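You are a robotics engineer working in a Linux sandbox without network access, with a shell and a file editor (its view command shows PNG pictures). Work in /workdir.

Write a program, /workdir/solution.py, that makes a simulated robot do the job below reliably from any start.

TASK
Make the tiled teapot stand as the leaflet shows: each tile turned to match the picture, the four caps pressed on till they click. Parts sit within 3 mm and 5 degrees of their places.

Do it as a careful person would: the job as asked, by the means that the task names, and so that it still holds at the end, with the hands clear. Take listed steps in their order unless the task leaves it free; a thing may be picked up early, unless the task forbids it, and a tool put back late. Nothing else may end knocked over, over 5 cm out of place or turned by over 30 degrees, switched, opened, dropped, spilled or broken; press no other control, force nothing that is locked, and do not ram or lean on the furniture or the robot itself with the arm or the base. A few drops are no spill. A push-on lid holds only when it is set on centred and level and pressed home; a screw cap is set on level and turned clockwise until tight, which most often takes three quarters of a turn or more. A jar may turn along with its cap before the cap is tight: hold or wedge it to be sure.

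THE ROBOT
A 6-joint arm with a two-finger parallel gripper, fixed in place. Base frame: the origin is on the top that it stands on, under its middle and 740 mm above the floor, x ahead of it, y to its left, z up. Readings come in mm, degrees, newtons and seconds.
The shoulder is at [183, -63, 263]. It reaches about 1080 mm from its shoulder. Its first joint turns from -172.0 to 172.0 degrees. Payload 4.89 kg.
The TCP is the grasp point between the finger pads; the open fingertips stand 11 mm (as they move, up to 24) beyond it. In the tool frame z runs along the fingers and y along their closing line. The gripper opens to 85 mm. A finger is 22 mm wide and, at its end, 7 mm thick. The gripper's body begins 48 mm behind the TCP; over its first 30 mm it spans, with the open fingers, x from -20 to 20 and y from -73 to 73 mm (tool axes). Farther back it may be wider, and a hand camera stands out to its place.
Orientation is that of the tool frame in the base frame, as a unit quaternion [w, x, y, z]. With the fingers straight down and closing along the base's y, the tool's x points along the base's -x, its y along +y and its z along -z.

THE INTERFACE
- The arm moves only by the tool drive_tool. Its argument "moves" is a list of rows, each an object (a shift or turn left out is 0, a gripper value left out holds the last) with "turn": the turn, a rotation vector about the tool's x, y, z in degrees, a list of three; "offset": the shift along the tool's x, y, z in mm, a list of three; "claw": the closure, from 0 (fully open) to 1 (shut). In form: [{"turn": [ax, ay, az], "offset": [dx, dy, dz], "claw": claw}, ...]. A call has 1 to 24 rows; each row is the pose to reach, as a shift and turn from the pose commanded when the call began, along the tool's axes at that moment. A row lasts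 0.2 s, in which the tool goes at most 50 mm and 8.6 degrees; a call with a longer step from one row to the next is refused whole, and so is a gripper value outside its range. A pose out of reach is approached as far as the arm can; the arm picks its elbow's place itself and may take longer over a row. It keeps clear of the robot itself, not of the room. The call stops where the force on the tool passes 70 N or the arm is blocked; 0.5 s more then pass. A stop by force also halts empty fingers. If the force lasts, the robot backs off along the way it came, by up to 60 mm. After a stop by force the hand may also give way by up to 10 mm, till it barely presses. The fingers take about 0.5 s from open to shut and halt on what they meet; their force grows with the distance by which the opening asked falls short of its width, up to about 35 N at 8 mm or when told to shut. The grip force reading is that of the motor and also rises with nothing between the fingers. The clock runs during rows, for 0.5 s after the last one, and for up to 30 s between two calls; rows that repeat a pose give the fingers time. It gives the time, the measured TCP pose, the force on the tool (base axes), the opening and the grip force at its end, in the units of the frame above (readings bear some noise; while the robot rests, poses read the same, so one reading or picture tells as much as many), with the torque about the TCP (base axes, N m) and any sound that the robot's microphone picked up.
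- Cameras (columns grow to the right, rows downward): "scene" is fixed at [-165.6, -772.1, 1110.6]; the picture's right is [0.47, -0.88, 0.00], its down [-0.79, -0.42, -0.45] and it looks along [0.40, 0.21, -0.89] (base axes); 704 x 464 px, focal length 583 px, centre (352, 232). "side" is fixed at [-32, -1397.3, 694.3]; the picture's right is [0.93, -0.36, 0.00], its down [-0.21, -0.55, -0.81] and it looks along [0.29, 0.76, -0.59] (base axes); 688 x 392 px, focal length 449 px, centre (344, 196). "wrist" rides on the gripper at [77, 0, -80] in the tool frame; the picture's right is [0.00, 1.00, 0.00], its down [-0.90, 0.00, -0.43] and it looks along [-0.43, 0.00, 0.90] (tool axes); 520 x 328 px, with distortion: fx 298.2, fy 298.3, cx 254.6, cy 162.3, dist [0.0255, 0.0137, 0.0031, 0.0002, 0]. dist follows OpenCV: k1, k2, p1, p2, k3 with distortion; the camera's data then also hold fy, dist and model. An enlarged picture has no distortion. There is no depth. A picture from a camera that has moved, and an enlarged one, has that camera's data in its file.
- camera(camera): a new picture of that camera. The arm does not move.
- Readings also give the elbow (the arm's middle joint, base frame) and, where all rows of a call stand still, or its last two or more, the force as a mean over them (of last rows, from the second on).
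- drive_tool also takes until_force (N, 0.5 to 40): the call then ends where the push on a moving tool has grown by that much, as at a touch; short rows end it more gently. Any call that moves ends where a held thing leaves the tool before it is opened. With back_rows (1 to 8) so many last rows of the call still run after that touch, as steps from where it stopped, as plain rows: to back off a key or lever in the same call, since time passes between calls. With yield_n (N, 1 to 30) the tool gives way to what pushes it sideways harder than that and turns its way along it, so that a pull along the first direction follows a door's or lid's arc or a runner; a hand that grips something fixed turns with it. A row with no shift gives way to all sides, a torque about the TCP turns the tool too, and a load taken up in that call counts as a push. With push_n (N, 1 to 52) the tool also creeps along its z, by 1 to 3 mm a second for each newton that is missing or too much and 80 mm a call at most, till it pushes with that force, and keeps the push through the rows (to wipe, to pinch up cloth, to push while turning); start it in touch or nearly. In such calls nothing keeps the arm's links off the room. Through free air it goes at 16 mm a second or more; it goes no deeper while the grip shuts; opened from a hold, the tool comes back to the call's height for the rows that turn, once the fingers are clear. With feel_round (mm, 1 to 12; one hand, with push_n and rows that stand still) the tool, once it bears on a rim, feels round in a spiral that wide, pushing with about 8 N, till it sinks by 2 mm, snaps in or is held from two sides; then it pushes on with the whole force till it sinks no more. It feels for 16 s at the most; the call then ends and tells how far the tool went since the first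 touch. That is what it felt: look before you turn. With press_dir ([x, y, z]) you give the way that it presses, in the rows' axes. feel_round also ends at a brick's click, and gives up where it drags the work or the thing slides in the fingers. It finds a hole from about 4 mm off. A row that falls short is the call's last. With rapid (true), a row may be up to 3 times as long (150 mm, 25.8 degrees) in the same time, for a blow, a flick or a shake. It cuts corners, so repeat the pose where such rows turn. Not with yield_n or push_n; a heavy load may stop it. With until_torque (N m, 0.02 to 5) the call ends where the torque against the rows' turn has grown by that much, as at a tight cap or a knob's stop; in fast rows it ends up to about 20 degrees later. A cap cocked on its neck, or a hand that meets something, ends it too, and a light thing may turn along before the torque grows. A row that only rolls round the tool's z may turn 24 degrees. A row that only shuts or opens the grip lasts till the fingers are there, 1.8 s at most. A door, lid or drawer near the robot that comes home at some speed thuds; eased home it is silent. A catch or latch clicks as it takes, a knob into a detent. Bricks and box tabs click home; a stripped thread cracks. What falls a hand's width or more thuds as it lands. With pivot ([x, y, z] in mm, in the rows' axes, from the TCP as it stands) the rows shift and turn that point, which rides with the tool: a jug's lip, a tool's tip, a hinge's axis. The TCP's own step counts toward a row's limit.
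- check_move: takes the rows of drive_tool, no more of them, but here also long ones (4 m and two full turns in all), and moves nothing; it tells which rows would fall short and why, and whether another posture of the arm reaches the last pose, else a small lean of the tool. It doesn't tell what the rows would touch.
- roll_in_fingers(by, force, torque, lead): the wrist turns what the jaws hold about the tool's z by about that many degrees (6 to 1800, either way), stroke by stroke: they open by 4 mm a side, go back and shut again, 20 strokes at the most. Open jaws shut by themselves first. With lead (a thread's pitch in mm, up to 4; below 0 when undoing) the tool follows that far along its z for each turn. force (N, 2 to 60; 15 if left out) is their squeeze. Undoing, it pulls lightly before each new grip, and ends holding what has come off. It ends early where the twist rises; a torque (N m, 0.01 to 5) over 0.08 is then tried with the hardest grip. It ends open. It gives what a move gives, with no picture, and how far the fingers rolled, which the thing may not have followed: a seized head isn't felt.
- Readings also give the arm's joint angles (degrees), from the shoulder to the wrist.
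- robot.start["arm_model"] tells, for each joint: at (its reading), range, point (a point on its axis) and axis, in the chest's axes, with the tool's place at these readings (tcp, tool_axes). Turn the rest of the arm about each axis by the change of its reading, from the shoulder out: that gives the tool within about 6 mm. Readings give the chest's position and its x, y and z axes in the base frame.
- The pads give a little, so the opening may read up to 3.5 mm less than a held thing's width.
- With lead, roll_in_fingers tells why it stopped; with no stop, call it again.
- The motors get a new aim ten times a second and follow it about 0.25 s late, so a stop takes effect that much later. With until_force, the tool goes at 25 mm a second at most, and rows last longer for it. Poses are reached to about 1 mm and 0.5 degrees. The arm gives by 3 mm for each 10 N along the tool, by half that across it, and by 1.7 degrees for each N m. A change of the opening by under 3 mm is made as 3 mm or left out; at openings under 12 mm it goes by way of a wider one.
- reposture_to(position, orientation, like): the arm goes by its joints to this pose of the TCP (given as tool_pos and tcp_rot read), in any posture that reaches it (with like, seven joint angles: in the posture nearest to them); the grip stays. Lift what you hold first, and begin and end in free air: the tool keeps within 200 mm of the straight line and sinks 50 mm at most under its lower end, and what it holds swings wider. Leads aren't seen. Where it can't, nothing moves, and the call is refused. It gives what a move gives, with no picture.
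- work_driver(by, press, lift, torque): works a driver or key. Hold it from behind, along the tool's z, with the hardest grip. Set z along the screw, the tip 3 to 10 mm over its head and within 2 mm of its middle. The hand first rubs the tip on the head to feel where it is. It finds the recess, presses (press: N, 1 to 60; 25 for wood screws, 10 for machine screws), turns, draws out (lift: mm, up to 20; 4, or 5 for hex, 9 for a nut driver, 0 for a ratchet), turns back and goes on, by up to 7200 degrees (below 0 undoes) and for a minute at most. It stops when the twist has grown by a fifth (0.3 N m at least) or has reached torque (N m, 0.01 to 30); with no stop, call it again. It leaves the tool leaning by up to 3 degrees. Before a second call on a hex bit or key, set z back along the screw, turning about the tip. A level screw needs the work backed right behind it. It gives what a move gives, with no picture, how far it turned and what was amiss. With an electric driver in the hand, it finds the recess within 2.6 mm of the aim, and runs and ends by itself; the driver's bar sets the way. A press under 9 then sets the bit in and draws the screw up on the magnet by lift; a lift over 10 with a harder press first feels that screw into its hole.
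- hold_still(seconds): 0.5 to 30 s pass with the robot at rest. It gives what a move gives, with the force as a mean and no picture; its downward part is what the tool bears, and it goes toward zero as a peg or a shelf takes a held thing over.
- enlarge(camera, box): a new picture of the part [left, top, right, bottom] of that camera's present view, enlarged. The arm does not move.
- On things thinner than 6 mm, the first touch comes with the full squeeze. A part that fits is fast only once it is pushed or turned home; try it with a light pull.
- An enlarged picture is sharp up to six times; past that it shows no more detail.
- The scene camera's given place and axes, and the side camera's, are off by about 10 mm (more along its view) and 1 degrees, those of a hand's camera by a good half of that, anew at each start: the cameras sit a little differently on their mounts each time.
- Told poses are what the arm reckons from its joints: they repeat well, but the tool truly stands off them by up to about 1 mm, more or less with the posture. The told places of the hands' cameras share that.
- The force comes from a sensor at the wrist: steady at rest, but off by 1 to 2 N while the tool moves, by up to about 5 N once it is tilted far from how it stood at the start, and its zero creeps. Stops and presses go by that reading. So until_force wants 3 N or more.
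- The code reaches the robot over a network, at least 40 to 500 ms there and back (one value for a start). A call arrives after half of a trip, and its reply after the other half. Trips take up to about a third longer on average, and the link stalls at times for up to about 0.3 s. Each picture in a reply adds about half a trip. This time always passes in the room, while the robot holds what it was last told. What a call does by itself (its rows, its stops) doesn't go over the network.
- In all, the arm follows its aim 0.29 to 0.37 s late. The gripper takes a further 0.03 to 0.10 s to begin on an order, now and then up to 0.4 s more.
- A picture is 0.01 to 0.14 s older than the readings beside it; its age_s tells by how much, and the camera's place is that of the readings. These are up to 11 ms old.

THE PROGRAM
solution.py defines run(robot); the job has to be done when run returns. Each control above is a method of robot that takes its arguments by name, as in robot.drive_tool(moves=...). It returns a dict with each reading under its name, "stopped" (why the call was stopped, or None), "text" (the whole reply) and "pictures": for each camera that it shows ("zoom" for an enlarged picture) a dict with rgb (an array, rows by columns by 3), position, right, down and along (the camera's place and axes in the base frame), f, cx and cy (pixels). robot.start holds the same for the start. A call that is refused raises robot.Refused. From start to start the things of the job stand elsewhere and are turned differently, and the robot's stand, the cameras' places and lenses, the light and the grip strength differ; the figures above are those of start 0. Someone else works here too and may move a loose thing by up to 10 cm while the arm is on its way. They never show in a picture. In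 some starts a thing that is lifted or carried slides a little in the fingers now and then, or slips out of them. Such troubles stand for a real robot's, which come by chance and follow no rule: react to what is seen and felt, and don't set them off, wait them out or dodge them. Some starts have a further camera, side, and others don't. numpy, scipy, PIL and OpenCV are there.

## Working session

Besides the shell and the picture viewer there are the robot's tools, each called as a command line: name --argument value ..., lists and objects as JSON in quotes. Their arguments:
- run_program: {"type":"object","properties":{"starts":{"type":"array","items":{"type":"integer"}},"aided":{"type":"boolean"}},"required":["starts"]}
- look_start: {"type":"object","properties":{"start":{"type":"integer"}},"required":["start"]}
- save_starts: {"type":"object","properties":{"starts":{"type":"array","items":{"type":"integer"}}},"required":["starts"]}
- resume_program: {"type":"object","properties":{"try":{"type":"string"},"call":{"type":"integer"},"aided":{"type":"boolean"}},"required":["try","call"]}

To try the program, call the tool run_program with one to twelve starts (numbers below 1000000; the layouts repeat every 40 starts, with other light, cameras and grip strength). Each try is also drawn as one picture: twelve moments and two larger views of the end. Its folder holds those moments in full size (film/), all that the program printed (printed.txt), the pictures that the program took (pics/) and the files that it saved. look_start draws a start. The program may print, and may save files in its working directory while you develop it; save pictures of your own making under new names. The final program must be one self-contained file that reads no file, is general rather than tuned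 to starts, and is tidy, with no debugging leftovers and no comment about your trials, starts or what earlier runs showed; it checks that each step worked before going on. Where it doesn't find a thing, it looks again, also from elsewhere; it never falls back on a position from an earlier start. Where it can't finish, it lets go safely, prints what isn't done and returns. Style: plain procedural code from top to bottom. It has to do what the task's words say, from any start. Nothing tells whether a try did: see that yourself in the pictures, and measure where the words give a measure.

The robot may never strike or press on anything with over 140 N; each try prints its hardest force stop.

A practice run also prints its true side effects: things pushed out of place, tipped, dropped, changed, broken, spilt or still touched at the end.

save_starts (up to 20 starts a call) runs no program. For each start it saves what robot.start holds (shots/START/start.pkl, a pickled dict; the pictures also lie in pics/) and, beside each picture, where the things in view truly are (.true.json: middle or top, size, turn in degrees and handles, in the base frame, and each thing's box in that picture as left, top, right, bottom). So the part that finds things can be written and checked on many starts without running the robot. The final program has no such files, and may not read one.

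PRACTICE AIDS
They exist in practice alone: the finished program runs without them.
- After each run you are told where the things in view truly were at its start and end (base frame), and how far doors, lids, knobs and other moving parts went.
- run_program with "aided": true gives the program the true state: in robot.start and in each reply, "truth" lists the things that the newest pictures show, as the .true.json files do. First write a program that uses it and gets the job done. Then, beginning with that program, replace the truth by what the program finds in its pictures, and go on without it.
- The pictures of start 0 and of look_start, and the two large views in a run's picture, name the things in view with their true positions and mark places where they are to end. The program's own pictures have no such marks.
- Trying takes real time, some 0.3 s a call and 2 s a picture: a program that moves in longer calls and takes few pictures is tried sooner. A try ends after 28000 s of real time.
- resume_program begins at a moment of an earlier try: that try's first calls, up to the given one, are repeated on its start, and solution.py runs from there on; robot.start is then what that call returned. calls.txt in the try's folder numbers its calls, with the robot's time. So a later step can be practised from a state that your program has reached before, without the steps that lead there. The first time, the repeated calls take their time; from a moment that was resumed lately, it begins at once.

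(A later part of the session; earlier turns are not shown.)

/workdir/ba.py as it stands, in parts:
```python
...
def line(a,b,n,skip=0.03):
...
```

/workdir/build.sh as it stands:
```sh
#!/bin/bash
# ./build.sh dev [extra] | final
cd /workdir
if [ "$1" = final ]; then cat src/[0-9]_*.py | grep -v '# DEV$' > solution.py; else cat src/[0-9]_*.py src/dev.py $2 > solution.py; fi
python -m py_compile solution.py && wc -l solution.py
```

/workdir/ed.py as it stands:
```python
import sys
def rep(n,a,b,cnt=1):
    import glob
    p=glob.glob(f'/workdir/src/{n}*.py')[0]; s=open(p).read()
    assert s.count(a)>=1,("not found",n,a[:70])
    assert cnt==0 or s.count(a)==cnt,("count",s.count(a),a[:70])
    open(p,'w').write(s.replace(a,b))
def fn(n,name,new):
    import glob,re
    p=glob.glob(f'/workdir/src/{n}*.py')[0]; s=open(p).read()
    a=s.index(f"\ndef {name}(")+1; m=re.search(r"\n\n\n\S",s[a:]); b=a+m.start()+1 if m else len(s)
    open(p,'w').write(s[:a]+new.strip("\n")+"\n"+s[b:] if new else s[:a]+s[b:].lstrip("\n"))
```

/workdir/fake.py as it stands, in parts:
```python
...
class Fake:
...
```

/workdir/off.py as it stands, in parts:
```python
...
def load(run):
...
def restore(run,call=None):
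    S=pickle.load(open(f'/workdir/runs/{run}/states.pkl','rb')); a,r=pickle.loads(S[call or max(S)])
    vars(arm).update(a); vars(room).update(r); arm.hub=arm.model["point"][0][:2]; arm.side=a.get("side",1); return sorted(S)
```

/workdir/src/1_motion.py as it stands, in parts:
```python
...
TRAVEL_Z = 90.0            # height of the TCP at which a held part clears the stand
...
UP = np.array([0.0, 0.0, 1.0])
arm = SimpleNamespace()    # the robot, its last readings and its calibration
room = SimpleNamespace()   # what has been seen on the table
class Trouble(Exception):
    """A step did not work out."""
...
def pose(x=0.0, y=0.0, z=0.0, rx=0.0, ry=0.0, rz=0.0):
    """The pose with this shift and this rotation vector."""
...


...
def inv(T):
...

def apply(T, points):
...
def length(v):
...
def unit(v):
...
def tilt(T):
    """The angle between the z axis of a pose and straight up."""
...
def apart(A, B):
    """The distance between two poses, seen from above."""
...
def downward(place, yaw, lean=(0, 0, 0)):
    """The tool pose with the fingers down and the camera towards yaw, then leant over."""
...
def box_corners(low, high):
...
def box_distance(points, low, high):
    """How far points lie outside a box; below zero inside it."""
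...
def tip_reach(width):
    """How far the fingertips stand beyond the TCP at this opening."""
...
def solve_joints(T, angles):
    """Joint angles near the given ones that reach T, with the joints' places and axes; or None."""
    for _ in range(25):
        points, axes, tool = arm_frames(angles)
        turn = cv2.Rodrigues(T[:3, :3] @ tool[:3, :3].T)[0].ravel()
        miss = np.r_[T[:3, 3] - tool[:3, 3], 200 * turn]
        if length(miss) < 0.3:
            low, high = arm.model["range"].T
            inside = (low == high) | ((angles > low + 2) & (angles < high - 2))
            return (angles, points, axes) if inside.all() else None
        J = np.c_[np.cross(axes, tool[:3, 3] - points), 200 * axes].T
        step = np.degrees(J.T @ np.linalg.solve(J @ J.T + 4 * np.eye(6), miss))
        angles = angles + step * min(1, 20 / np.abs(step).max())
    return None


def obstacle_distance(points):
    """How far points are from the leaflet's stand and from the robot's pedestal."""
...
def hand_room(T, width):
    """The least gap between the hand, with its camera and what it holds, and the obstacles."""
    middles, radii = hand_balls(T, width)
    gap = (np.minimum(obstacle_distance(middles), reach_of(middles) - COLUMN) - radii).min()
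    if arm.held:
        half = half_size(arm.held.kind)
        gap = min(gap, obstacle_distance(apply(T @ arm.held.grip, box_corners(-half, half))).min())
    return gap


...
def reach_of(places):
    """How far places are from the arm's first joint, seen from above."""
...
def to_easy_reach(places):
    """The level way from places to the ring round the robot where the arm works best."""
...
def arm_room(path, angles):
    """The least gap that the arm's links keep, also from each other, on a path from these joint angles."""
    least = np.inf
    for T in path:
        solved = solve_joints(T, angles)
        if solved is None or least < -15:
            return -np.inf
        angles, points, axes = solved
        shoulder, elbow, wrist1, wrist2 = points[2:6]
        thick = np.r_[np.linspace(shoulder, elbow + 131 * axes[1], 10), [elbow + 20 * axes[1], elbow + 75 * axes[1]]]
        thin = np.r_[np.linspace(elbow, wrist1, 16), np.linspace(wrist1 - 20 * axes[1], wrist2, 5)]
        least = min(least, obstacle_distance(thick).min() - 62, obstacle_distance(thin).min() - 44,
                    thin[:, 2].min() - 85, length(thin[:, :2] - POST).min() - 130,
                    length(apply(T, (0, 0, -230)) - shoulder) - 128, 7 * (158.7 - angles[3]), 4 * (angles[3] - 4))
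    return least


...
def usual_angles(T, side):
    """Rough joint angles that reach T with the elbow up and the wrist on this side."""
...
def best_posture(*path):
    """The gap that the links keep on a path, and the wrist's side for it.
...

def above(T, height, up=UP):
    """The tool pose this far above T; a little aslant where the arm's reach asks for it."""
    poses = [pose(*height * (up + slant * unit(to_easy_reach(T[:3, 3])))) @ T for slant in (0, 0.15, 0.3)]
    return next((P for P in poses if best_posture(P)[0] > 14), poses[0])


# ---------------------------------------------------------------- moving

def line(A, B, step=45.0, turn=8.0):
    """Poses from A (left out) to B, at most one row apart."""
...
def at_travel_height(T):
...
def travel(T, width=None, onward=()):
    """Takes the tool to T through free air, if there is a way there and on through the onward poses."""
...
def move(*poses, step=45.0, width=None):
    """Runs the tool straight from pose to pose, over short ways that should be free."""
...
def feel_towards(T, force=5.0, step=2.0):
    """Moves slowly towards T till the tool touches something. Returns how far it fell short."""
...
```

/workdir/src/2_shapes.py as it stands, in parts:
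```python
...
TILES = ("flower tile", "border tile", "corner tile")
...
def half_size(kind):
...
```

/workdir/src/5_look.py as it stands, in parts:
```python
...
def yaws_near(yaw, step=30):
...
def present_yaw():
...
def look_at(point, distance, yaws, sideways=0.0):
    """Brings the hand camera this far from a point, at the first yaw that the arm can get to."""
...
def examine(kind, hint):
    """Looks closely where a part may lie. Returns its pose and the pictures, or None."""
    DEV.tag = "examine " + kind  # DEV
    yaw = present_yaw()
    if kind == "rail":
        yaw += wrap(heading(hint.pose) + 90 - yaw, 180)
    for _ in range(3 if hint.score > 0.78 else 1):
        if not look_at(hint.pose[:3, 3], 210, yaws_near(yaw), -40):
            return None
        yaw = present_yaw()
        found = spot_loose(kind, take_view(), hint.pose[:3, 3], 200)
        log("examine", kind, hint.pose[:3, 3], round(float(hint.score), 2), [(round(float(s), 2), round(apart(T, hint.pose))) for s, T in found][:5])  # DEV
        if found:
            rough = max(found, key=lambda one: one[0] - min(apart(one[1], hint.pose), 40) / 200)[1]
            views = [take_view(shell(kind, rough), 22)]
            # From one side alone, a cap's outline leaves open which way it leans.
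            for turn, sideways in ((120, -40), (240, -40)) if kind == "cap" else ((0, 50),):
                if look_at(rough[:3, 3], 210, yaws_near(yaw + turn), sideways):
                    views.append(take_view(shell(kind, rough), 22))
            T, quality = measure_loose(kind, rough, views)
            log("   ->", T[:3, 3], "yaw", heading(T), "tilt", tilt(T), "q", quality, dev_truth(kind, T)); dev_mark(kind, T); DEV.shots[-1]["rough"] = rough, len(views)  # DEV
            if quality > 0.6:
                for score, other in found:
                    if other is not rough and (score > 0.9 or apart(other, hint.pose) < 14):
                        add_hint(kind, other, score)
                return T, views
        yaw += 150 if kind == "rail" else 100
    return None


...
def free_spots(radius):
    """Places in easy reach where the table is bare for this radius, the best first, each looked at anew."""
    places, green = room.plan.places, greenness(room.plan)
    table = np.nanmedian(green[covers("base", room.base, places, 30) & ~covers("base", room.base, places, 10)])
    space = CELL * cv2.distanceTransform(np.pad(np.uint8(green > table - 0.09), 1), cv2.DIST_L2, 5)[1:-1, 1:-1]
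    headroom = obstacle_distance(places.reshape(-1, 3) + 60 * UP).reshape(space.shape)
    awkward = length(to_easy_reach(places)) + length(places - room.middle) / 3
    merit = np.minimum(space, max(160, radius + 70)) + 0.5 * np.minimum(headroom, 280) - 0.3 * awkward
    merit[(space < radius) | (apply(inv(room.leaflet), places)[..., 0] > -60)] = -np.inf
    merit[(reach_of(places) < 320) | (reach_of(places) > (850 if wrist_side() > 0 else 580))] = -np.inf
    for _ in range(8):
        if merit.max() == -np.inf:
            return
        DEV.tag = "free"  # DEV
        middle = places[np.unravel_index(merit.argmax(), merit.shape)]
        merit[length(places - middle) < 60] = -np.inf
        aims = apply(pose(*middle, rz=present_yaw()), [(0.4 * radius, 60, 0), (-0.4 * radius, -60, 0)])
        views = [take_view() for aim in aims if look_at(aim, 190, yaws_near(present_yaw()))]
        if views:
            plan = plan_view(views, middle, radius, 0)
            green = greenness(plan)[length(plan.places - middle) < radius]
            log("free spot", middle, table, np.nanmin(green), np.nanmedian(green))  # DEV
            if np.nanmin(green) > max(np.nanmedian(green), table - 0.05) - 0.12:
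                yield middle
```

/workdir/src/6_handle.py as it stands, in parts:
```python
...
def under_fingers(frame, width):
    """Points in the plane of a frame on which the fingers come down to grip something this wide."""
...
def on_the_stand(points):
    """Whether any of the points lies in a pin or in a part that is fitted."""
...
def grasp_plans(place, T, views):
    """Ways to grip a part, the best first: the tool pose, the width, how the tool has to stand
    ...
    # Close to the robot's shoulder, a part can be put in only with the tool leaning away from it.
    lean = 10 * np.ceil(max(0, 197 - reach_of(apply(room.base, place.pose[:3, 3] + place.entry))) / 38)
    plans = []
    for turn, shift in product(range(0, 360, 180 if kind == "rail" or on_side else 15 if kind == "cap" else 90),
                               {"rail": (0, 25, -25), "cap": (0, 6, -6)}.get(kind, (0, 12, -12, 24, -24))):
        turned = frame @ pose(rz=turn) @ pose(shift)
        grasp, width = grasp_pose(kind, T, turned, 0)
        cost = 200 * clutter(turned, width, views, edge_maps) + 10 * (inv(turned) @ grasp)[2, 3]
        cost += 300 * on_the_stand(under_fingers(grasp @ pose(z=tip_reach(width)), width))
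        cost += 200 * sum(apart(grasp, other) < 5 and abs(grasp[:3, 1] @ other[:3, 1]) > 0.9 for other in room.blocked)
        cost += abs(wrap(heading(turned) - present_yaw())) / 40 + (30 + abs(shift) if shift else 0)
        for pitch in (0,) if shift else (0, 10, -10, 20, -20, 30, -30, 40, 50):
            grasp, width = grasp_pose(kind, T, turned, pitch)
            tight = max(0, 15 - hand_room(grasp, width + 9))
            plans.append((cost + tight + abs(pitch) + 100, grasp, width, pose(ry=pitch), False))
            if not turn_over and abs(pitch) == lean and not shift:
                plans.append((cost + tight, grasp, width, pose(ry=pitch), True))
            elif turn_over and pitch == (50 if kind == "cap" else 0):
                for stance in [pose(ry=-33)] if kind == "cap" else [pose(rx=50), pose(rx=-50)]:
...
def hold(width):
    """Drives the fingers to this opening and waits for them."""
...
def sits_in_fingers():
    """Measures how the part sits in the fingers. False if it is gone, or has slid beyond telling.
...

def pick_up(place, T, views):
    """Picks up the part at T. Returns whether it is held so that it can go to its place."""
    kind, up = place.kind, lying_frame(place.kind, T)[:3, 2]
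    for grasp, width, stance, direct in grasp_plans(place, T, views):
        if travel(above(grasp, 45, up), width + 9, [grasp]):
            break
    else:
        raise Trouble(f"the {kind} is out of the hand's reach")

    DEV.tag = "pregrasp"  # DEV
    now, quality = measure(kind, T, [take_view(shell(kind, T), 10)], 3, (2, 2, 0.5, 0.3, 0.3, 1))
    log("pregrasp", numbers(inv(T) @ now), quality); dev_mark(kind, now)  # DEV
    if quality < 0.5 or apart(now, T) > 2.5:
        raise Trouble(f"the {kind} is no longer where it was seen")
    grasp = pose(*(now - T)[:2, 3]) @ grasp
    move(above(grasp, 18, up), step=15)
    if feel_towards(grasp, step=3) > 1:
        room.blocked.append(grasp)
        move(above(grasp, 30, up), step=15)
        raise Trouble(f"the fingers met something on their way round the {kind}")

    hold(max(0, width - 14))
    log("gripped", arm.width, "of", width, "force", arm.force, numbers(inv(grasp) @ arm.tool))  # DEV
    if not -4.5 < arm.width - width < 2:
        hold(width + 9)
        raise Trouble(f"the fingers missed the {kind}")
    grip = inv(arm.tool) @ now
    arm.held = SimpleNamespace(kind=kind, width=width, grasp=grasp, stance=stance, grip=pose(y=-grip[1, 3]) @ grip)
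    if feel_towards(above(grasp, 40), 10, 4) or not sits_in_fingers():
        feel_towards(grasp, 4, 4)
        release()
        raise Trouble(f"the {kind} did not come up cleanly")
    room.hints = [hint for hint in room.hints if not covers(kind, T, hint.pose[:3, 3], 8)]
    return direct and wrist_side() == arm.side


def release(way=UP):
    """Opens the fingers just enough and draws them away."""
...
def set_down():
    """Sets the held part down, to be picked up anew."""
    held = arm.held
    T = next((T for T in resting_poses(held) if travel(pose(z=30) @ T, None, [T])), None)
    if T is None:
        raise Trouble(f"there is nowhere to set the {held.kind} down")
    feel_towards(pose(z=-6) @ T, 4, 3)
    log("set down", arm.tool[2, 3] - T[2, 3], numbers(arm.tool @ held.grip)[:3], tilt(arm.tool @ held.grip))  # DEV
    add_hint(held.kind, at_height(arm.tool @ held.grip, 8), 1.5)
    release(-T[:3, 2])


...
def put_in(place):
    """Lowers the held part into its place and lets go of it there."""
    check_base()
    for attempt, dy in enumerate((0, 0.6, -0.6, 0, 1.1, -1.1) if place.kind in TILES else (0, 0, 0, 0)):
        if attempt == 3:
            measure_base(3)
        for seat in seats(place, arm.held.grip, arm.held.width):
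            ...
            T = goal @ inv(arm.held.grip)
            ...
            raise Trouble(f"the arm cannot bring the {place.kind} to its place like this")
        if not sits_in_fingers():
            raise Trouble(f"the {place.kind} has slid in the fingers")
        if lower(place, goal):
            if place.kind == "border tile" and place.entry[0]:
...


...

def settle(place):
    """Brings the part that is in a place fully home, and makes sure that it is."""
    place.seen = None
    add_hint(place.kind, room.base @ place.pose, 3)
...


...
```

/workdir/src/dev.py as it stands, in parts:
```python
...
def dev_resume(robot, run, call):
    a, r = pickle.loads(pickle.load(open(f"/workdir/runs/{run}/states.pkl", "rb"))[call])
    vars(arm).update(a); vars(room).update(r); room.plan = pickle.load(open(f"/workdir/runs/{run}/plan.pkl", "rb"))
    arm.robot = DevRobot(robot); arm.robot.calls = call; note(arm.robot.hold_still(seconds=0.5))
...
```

View /workdir/tmp/a.png

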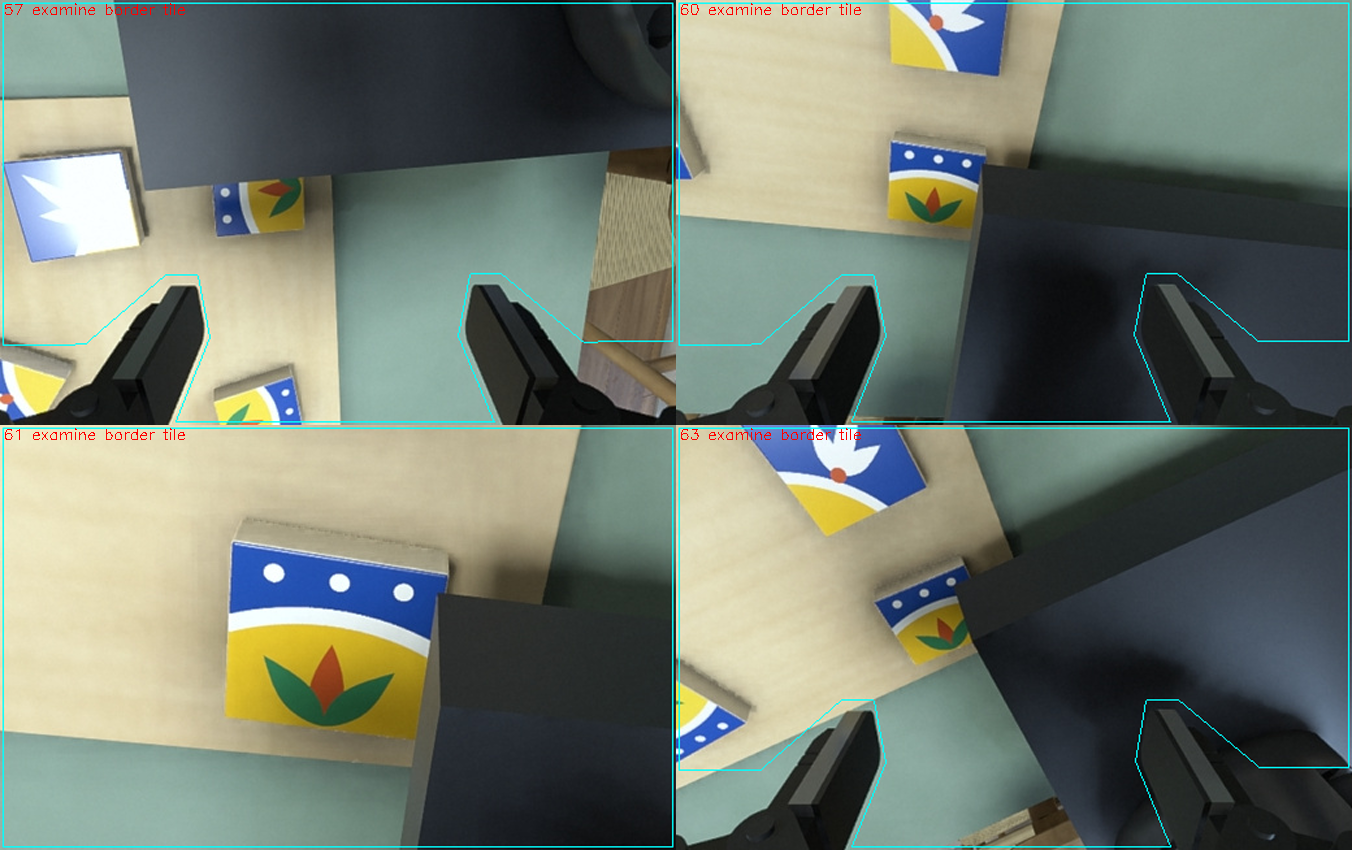

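```bash
cd /workdir && cat survey.py | head -20; cat > tmp/d2.py <<'E'
import sys; sys.path.insert(0,'/workdir')
from off import *
import json
im=np.full((900,700,3),255,np.uint8)
P=lambda x,y:(int((x+300)/2),int((700-y)/2))
cv2.rectangle(im,P(-165,-190),P(165,105),(0,0,0),1); cv2.circle(im,P(60,0),148,(200,200,200),1); cv2.circle(im,P(60,0),462,(200,200,200),1)
for s in range(20):
    T={}
    for f in glob.glob(f'shots/{s}/pics/*.true.json')+glob.glob(f'shots/{s}/*.true.json'):
        j=json.load(open(f)); j=j if isinstance(j,list) else j.get('things',j)
        for t in j: T[(t['name'],tuple(t.get('centre',t.get('middle',[0]))))]=t
    for (n,c),t in T.items():
        if len(c)<3: continue
        col={'slate base':(0,0,0),'frame rail':(0,100,200),'corner cap':(0,200,0)}.get(n,(255,0,0))
        cv2.circle(im,P(*c[:2]),6 if 'base' in n else 2,col,-1)
    b=[c for n,c in T if 'base' in n]; near=sorted((round(float(box_distance(np.array([*c[:2],70.]),(-165,-190,0),(165,105,100)))),n,c[:2]) for n,c in T if len(c)==3)[:2]
    print(s,b,near)
cv2.imwrite('tmp/a.png',im)
E
python tmp/d2.py
```

```text
import json,glob,pickle,numpy as np
def things(s):
    out=[]
    for f in glob.glob(f'shots/{s}/pics/*.true.json'):
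        for t in json.load(open(f))['things']:
            if not any(t['name']==o['name'] and t['centre']==o['centre'] for o in out): out.append(t)
    return out
if __name__=='__main__':
  for s in range(20):
    d=pickle.load(open(f'shots/{s}/start.pkl','rb'))
    T=things(s)
    print(s,'tool',d['tool_pos'],'J',[round(j) for j in d['joint angles']],list(d['pictures']), [p['rgb'].shape[:2] for p in d['pictures'].values()],d['pictures']['wrist']['f'])
    from collections import Counter
    print('   ',dict(Counter(t['name'].split()[-1] for t in T)),[(t['centre'],t['yaw'],t['size']) for t in T if 'base' in t['name']])
    print('   ',[(t['name'],[int(c) for c in t['centre']],t['tilt']) for t in T if t['tilt'] not in(0,) and not (t['tilt']==180 and 'rail' in t['name'])], set(tuple(t['size']) for t in T if 'base' not in t['name']),[t['tilt'] for t in T if 'rail' in t['name']])
0 [(341.0, -581.0, 18.0)] [(55, 'border tile', (220.0, -174.0)), (89, 'corner tile', (220.0, -260.0))]
1 [(347.0, -564.0, 18.0)] [(55, 'border tile', (220.0, -174.0)), (89, 'corner tile', (220.0, -260.0))]
2 [(344.0, -537.0, 18.0)] [(55, 'border tile', (220.0, -174.0)), (109, 'corner tile', (223.0, -282.0))]
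3 [(296.0, -555.0, 18.0)] [(49, 'frame rail', (175.0, -238.0)), (78, 'frame rail', (227.0, -238.0))]
4 [(347.0, -540.0, 18.0)] [(55, 'border tile', (220.0, -174.0)), (89, 'corner tile', (220.0, -260.0))]
5 [(412.0, 89.0, 18.0)] [(29, 'corner tile', (188.0, 123.0)), (79, 'corner tile', (127.0, 184.0))]
6 [(291.0, -573.0, 18.0)] [(5, 'border tile', (170.0, -174.0)), (70, 'corner tile', (170.0, -260.0))]
7 [(409.0, 25.0, 18.0)] [(29, 'corner tile', (188.0, 123.0)), (79, 'corner tile', (127.0, 184.0))]
8 [(276.0, -556.0, 18.0)] [(71, 'frame rail', (179.0, -260.0)), (96, 'frame rail', (231.0, -260.0))]
9 [(296.0, -566.0, 18.0)] [(55, 'border tile', (220.0, -174.0)), (89, 'corner tile', (220.0, -260.0))]
10 [(341.0, -518.0, 18.0)] [(55, 'border tile', (220.0, -124.0)), (59, 'corner tile', (220.0, -210.0))]
11 [(406.0, 56.0, 18.0)] [(69, 'corner tile', (233.0, 116.0)), (79, 'corner tile', (127.0, 184.0))]
12 [(316.0, -491.0, 18.0)] [(55, 'border tile', (220.0, -124.0)), (61, 'corner tile', (225.0, -198.0))]
13 [(285.0, -522.0, 18.0)] [(55, 'border tile', (220.0, -174.0)), (89, 'corner tile', (220.0, -260.0))]
14 [(322.0, -557.0, 18.0)] [(55, 'border tile', (220.0, -174.0)), (89, 'corner tile', (220.0, -260.0))]
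15 [(531.0, -271.0, 18.0)] [(43, 'border tile', (208.0, -38.0)), (104, 'corner tile', (269.0, -99.0))]
16 [(330.0, -537.0, 18.0)] [(55, 'border tile', (220.0, -174.0)), (89, 'corner tile', (220.0, -260.0))]
17 [(329.0, 74.0, 18.0)] [(113, 'corner tile', (120.0, 218.0)), (150, 'corner tile', (57.0, 255.0))]
18 [(345.0, -550.0, 18.0)] [(57, 'border tile', (222.0, -188.0)), (103, 'corner tile', (224.0, -274.0))]
19 [(342.0, -571.0, 18.0)] [(55, 'border tile', (220.0, -174.0)), (89, 'corner tile', (220.0, -260.0))]
```

View /workdir/tmp/a.png

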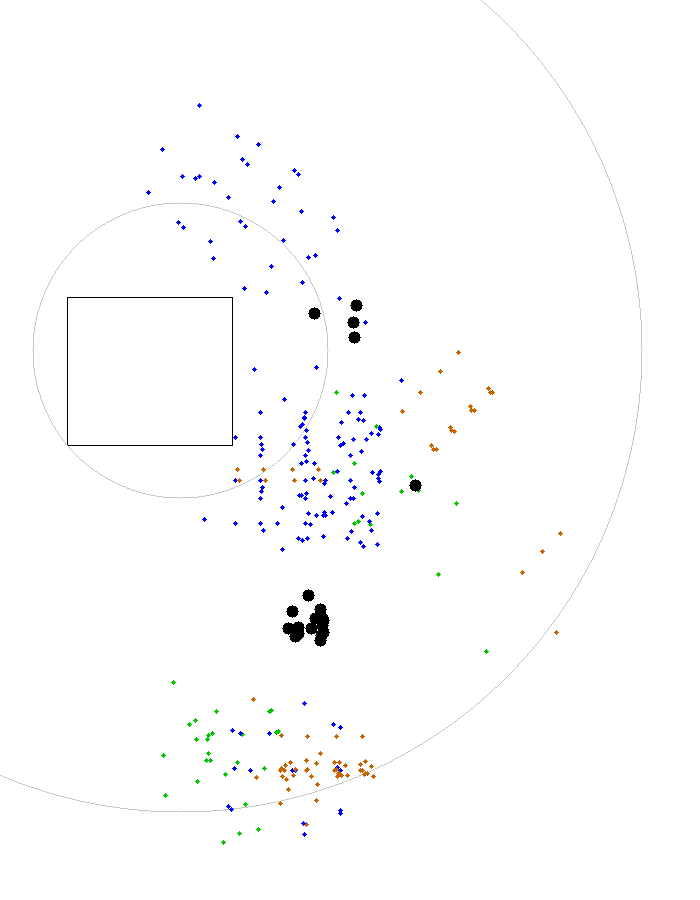

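```bash
cd /workdir && python - <<'E'
from ed import *
fn(1, "above", '''def above(T, height, up=UP):
    """The tool pose this far above T; aslant where the arm's reach or an overhang asks for it."""
    out, along = unit(to_easy_reach(T[:3, 3])), unit(np.cross(T[:3, 1], UP))
    slants = [*np.outer((0, 0.15, 0.3), out), *np.outer((0.6, 1.2, 2, 3), along * np.sign(along @ out))]
    poses = [pose(*height * (up + slant)) @ T for slant in slants]
    need = min(8, hand_room(T, arm.width) - 1)
    free = [P for P in poses if all(hand_room(between, arm.width) > need for between in line(T, P, 12))] or poses
    return next((P for P in free[:3] if best_posture(P)[0] > 14), free[0])
''')
rep(6, '''    for grasp, width, stance, direct in grasp_plans(place, T, views):
        if travel(above(grasp, 45, up), width + 9, [grasp]):
            break
    else:
        raise Trouble(f"the {kind} is out of the hand's reach")
''', '''    for grasp, width, stance, direct in grasp_plans(place, T, views):
        if abs(arm.width - width - 9) > 1:
            hold(width + 9)
        if travel(above(grasp, 45, up), None, [grasp]):
            break
    else:
        raise Trouble(f"the {kind} is out of the hand's reach")
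    room.tried_grasps.append(grasp)
''')
rep(6, '''    if quality < 0.5 or apart(now, T) > 2.5:''', '''    if quality < (0.35 if kind in TILES else 0.5) or apart(now, T) > 2.5:''')
rep(6, '''        room.blocked.append(grasp)
''', '''        room.tried_grasps += [grasp @ pose(rz=turn) for turn in (0, 0, 180, 180, 180)]
''')
E
grep -n 'blocked' src/*.py
```

```text
src/6_handle.py:102:        cost += 200 * sum(apart(grasp, other) < 5 and abs(grasp[:3, 1] @ other[:3, 1]) > 0.9 for other in room.blocked)
src/7_main.py:41:    room.leaflet, room.base, room.known, room.surveys, room.hints, room.blocked = None, None, False, 0, [], []
```

```bash
cd /workdir && python - <<'E'
from ed import *
rep(6, '''    room.tried_grasps.append(grasp)
''', '''    room.bad_grips.append(grasp @ pose(z=tip_reach(width)))     # till it has proved good
''')
rep(6, '''        room.tried_grasps += [grasp @ pose(rz=turn) for turn in (0, 0, 180, 180, 180)]
''', '')
rep(6, '''        cost += 300 * on_the_stand(under_fingers(grasp @ pose(z=tip_reach(width)), width))
        cost += 200 * sum(apart(grasp, other) < 5 and abs(grasp[:3, 1] @ other[:3, 1]) > 0.9 for other in room.blocked)
''', '''        tips = grasp @ pose(z=tip_reach(width))
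        cost += 300 * on_the_stand(under_fingers(tips, width))
        cost += 200 * sum(apart(tips, bad) < 6 and abs(tips[:3, 1] @ bad[:3, 1]) > 0.9 for bad in room.bad_grips)
''')
rep(6, '''    if feel_towards(above(grasp, 40), 10, 4) or not sits_in_fingers():
        feel_towards(grasp, 4, 4)
        release()
        raise Trouble(f"the {kind} did not come up cleanly")
''', '''    if feel_towards(above(grasp, 40), 10, 4) or not (kind in TILES or sits_in_fingers()):
        feel_towards(grasp, 4, 4)
        release()
        raise Trouble(f"the {kind} did not come up cleanly")
    room.bad_grips.pop()
''')
fn(6, "release", '''def release():
    """Opens the fingers just enough and draws them away."""
    held, arm.held = arm.held, None
    hold(held.width + 6)
    move(arm.aim @ pose(z=-30), step=10)
''')
rep(6, '''    release(-T[:3, 2])''', '''    room.used_spots.append((T @ held.grip)[:3, 3])
    release()''')
rep(6, '''        if not sits_in_fingers():
            raise Trouble(f"the {place.kind} has slid in the fingers")
''', '''        check_grip()
''')
rep(6, '''def pick_up(place, T, views):''', '''def check_grip():
    """Makes sure how the part sits in the fingers. A tile may mirror a lamp, so the hand is then turned for it."""
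    if sits_in_fingers():
        return
    here, turns = arm.aim, (60, -60) if arm.held.kind in TILES else ()
    if not (any(travel(here @ pose(rz=turn)) and sits_in_fingers() for turn in turns) and travel(here)):
        raise Trouble(f"the {arm.held.kind} has slid in the fingers")


def pick_up(place, T, views):''')
rep(7, '''    room.leaflet, room.base, room.known, room.surveys, room.hints, room.blocked = None, None, False, 0, [], []
''', '''    room.leaflet, room.base, room.known, room.surveys = None, None, False, 0
    room.hints, room.bad_grips, room.used_spots = [], [], []
''')
rep(7, '''        settle(place)
''', '''        settle(place)
        room.bad_grips, room.used_spots = [], []
''')
rep(5, '''    merit[(space < radius) |''', '''    merit -= 20 * sum(length(places - used) < 80 for used in room.used_spots)
    merit[(space < radius) |''')
rep(5, '''    for _ in range(8):
        if merit.max() == -np.inf:
            return
''', '''    while merit.max() > -np.inf:
''')
rep(5, '''        aims = apply(pose(*middle, rz=present_yaw())''', '''        if best_posture(downward(middle + TRAVEL_Z * UP, present_yaw()))[0] < 25:
            continue
        aims = apply(pose(*middle, rz=present_yaw())''')
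rep(5, '''    for _ in range(3 if hint.score > 0.78 else 1):''', '''    for _ in range(3 if hint.score > 0.78 or reach_of(hint.pose[:3, 3]) < 250 else 1):''')
E
sed -i 's/arm.side=a.get("side",1);/arm.side=a.get("side",1); room.bad_grips=[]; room.used_spots=[];/' off.py
sed -i 's/    vars(arm).update(a); vars(room).update(r);/    vars(arm).update(a); vars(room).update(r); room.bad_grips = []; room.used_spots = [];/' src/dev.py
./build.sh dev
cat > t6.py <<'E'
from fake import *
import sys
from multiprocessing import Pool
off.log=lambda *a:None
off.clutter=lambda *a:0; off.edge_map=lambda *a:None
RUN={'A':('026_start6',206),'B':('025_start3',263),'C':('026_start7',244)}
def one(case):
    fam,kind,x,y,h,roll=case
    restore(*RUN[fam]); arm.robot=Fake(); arm.width=85.; arm.held=None; arm.reply={}; arm.side=1
    T=downward(room.middle+330*UP+to_easy_reach(room.middle)/3,150); arm.aim=arm.tool=T; arm.angles=solve_joints(T,usual_angles(T,1))[0]
    place=[p for p in room.places if p.kind==kind][0]
    P=pose(x,y,16,rz=h)@pose(rx=roll); t=time.time()
    try:
        if not look_at(P[:3,3],210,yaws_near(present_yaw()),-40): return 'L  '
        for grasp,width,stance,direct in grasp_plans(place,P,[]):
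            arm.width=width+9
            if travel(above(grasp,45),None,[grasp]): break
        else: return 'X  '
        r=min(hand_room(Q,arm.width) for Q in line(arm.aim,above(grasp,18),5)+line(above(grasp,18),grasp,5))
        move(grasp); arm.width=width; arm.held=SimpleNamespace(kind=kind,width=width,grip=inv(grasp)@P,stance=stance)
        A=above(grasp,40); r=min(r,*[hand_room(Q,width) for Q in line(grasp,A,5)]); move(A)
        B=at_travel_height(A); r=min(r,*[hand_room(Q,width) for Q in line(A,B,5)])
        if not look_at(apply(room.base,(-250,0,0)),190,yaws_near(present_yaw())): return 'R  '
        return '%2d%s'%(180.5-tilt(grasp),'!' if r<2 else ' ')
    except Exception as e: return 'E  '
if __name__=='__main__':
  with Pool(2) as P:
    for fam,kind,xs,ys,h,roll in [('A','border tile',range(120,260,25),range(-74,-270,-25),-92,0),('A','border tile',range(120,260,25),range(-74,-270,-25),-47,0),
        ('B','rail',range(100,240,25),range(-185,-290,-25),90,0),('C','corner tile',range(90,240,25),range(60,200,25),47,0)]:
        print(fam,kind,h,list(xs))
        for y in ys: print('%5d'%y,*P.map(one,[(fam,kind,x,y,h,roll) for x in xs]),flush=True)
E
time python t6.py
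```

```text
1723 solution.py
A border tile -92 [120, 145, 170, 195, 220, 245]
  -74 L   X   40  40  30  30 
  -99 L   L   40  40  30  30 
 -124 L   L   40  30  30  20 
 -149 L   L   40  30  30  20 
 -174 X   X   30  30  20  20 
 -199 40  30  20  20  20  10 
 -224 30  30  20  10  10  10 
 -249 30  20  10  10  10   0 
A border tile -47 [120, 145, 170, 195, 220, 245]
  -74 L   X   X   40  30  30 
  -99 L   L   X   40  30  20 
 -124 L   L   X   40  20  20 
 -149 L   L   X   40  20  20 
 -174 X   40  30  20  20  10 
 -199 X   30  20  20  10  10 
 -224 30  20  20  10  10  10 
 -249 20  10  10  10  10   0 
B rail 90 [100, 125, 150, 175, 200, 225]
 -185 X   50! 50! 50! 40  30 
 -210 X   30  E   20  20  10 
 -235 X   30  20  20  10  10 
 -260 X   20  E   10  10   0 
 -285 X   20  10  10   0   0 
C corner tile 47 [90, 115, 140, 165, 190, 215]
   60 L   L   X   X   50  30 
   85 X   X   50  40  40  30 
  110 X   X   40  40  30  30 
  135 40  40  30  30  30  20 
  160 40  30  30  30  20  20 
  185 30  30  30  20  20  20 
real	0m38.728s
user	1m7.095s
sys	0m0.169s
```

```bash
cd /workdir && python - <<'E'
from ed import *
rep(1, '''        half = half_size(arm.held.kind)
        gap = min(gap, obstacle_distance(apply(T @ arm.held.grip, box_corners(-half, half))).min())
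''', '''        half = half_size(arm.held.kind)
        edges = np.linspace(*np.split(box_corners(-half, half), 2), 9)
        gap = min(gap, obstacle_distance(apply(T @ arm.held.grip, edges)).min())
''')
E
sed -i "s/except Exception as e: return 'E  '/except Exception as e:\n        import traceback; return 'E%s'%[f.name+str(f.lineno) for f in traceback.extract_tb(e.__traceback__)][:3]/" t6.py
python - <<'E'
from t6 import *
for c in [(150,-210),(150,-260),(175,-185),(175,-210),(175,-238)]:
    print(c,one(('B','rail',*c,90,0)), arm.aim[:3,3], arm.angles)
E
```

```text
(150, -210) E['one21', 'move422', 'drive325'] [ 150.   -229.     37.41] [-98.26  13.24   0.   151.35 144.77  92.82 172.23]
(150, -260) E['one21', 'move422', 'drive325'] [ 150.   -274.95   36.65] [-98.12  15.09   0.   151.36 156.54  91.4  172.  ]
(175, -185) 50! [ 540.73 -621.6    91.92] [-62.09  51.6    0.    67.88 119.48  90.    27.9 ]
(175, -210) 20  [ 540.73 -621.6    91.92] [-62.09  51.6    0.    67.88 119.48  90.    27.9 ]
(175, -238) 10  [ 540.73 -621.6    91.92] [-62.09  51.6    0.    67.88 119.48  90.    27.9 ]
```

```bash
cd /workdir && python - <<'E'
from ed import *
rep(1, '''            low, high = arm.model["range"].T
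            inside = (low == high) | ((angles > low + 2) & (angles < high - 2))
            return (angles, points, axes) if inside.all() else None
''', '''            return angles, points, axes
''')
rep(1, '''    """The least gap that the arm's links keep, also from each other, on a path from these joint angles."""
    least = np.inf
''', '''    """The least gap that the arm's links keep on a path from these joint angles.

    What a joint has left of its range, and what the elbow lacks of being folded or straight, counts as a gap too.
    """
    least, (low, high) = np.inf, arm.model["range"].T
''')
rep(1, '''                    length(apply(T, (0, 0, -230)) - shoulder) - 128, 7 * (158.7 - angles[3]), 4 * (angles[3] - 4))
''', '''                    length(apply(T, (0, 0, -230)) - shoulder) - 128, 7 * (158.7 - angles[3]), 4 * (angles[3] - 4),
                    5 * np.minimum(angles - low, high - angles)[low < high].min())
''')
E
python - <<'E'
from t6 import *
for c in [(150,-210),(150,-260),(175,-185),(175,-210),(175,-238)]:
    print(c,one(('B','rail',*c,90,0)), arm.aim[:3,3], arm.angles)
print(arm.model['range'])
E
python t5.py | cut -c1-250 | grep -c '!!'; ./build.sh dev
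```

```text
(150, -210) 20  [ 542.05 -605.41   91.92] [ -61.42   50.09    0.     70.87  120.94   90.01 -121.42]
(150, -260) 10  [ 542.05 -605.41   91.92] [ -61.42   50.08    0.     70.88  120.95   90.01 -121.43]
(175, -185) 50! [ 540.73 -621.6    91.92] [-62.09  51.6    0.    67.88 119.48  90.    27.9 ]
(175, -210) 20  [ 540.73 -621.6    91.92] [-62.09  51.6    0.    67.88 119.48  90.    27.9 ]
(175, -238) 10  [ 540.73 -621.6    91.92] [-62.09  51.6    0.    67.88 119.48  90.    27.9 ]
[[-170.  170.]
 [ -95.  112.]
 [   0.    0.]
 [   2.  164.]
 [ -66.  273.]
 [-170.  170.]
 [-175.  175.]]
0
1726 solution.py
```

```bash
cd /workdir && cat > tmp/d3.py <<'E'
import sys; sys.path.insert(0,'/workdir')
from t6 import *
with Pool(2) as P:
    for fam,kind,xs,ys,h,roll in [('A','cap',range(-150,560,70),range(-400,-1150,-70),0,0),('A','cap',range(-150,560,70),range(-400,-1150,-70),0,180),('B','border tile',range(-10,560,70),range(-680,-1100,-70),30,0),('A','rail',range(130,560,70),range(-750,-1100,-70),90,0)]:
        print(fam,kind,h,roll,list(xs))
        for y in ys: print('%5d'%y,*P.map(one,[(fam,kind,x,y,h,roll) for x in xs]),flush=True)
E
time python tmp/d3.py
```

```text
A cap 0 0 [-150, -80, -10, 60, 130, 200, 270, 340, 410, 480, 550]
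 -400 L   L   L   10   0   0   0   0   0  X   X  
 -470 L   L   20  10   0   0   0   0   0  X   L  
 -540 L   30  20   0   0   0   0   0   0  X   L  
 -610 L   L   10   0   0   0   0   0   0  X   L  
 -680 R    0   0   0   0   0   0   0   0  X   L  
 -750  0   0   0   0   0   0   0   0   0  X   L  
 -820  0   0   0   0   0   0   0   0   0  X   L  
 -890  0   0   0   0   0   0   0  10  10  20  X  
 -960 20  20  10  10  10  20  20  20  30  40  X  
-1030 40  40  30  30  30  40  40  50  X   X   L  
-1100 X   X   X   X   X   X   X   L   L   L   L  
A cap 0 180 [-150, -80, -10, 60, 130, 200, 270, 340, 410, 480, 550]
 -400 L   L   L   50  50  50  50  50  50  X   X  
 -470 L   L   50  50  50  50  50  50  50  X   L  
 -540 L   50  50  50  50  50  50  50  50  X   L  
 -610 L   L   50  50  50  50  50  50  50  X   L  
 -680 R   50  50  50  50  50  50  50  50  X   L  
 -750 50  50  50  50  50  50  50  50  50  X   L  
 -820 50  50  50  50  50  50  50  50  50  X   L  
 -890 50  50  50  50  50  50  50  50  50  50  X  
 -960 50  50  50  50  50  50  50  50  50  50  X  
-1030 50  50  50  50  50  50  50  50  X   X   L  
-1100 X   X   X   X   X   X   X   L   L   L   L  
B border tile 30 0 [-10, 60, 130, 200, 270, 340, 410, 480, 550]
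 -680 L   X    0   0   0   0   0   0   0 
 -750 L   X    0   0   0   0   0   0   0 
 -820 X   50   0   0   0   0   0   0  10 
 -890 X   30   0   0   0  10  10  20  30 
 -960 X   20  30  20  20  20  30  40  50 
-1030 X   X   X   X   40  50  X   X   L  
A rail 90 0 [130, 200, 270, 340, 410, 480, 550]
 -750  0   0   0   0   0  X   L  
 -820  0   0   0   0   0  X   L  
 -890  0   0   0   0  10  20! X  
 -960 10  10  20  20  30  X   X  
-1030 30  30  30  X   X   X   L  
real	1m51.295s
user	3m4.330s
sys	0m0.163s
```

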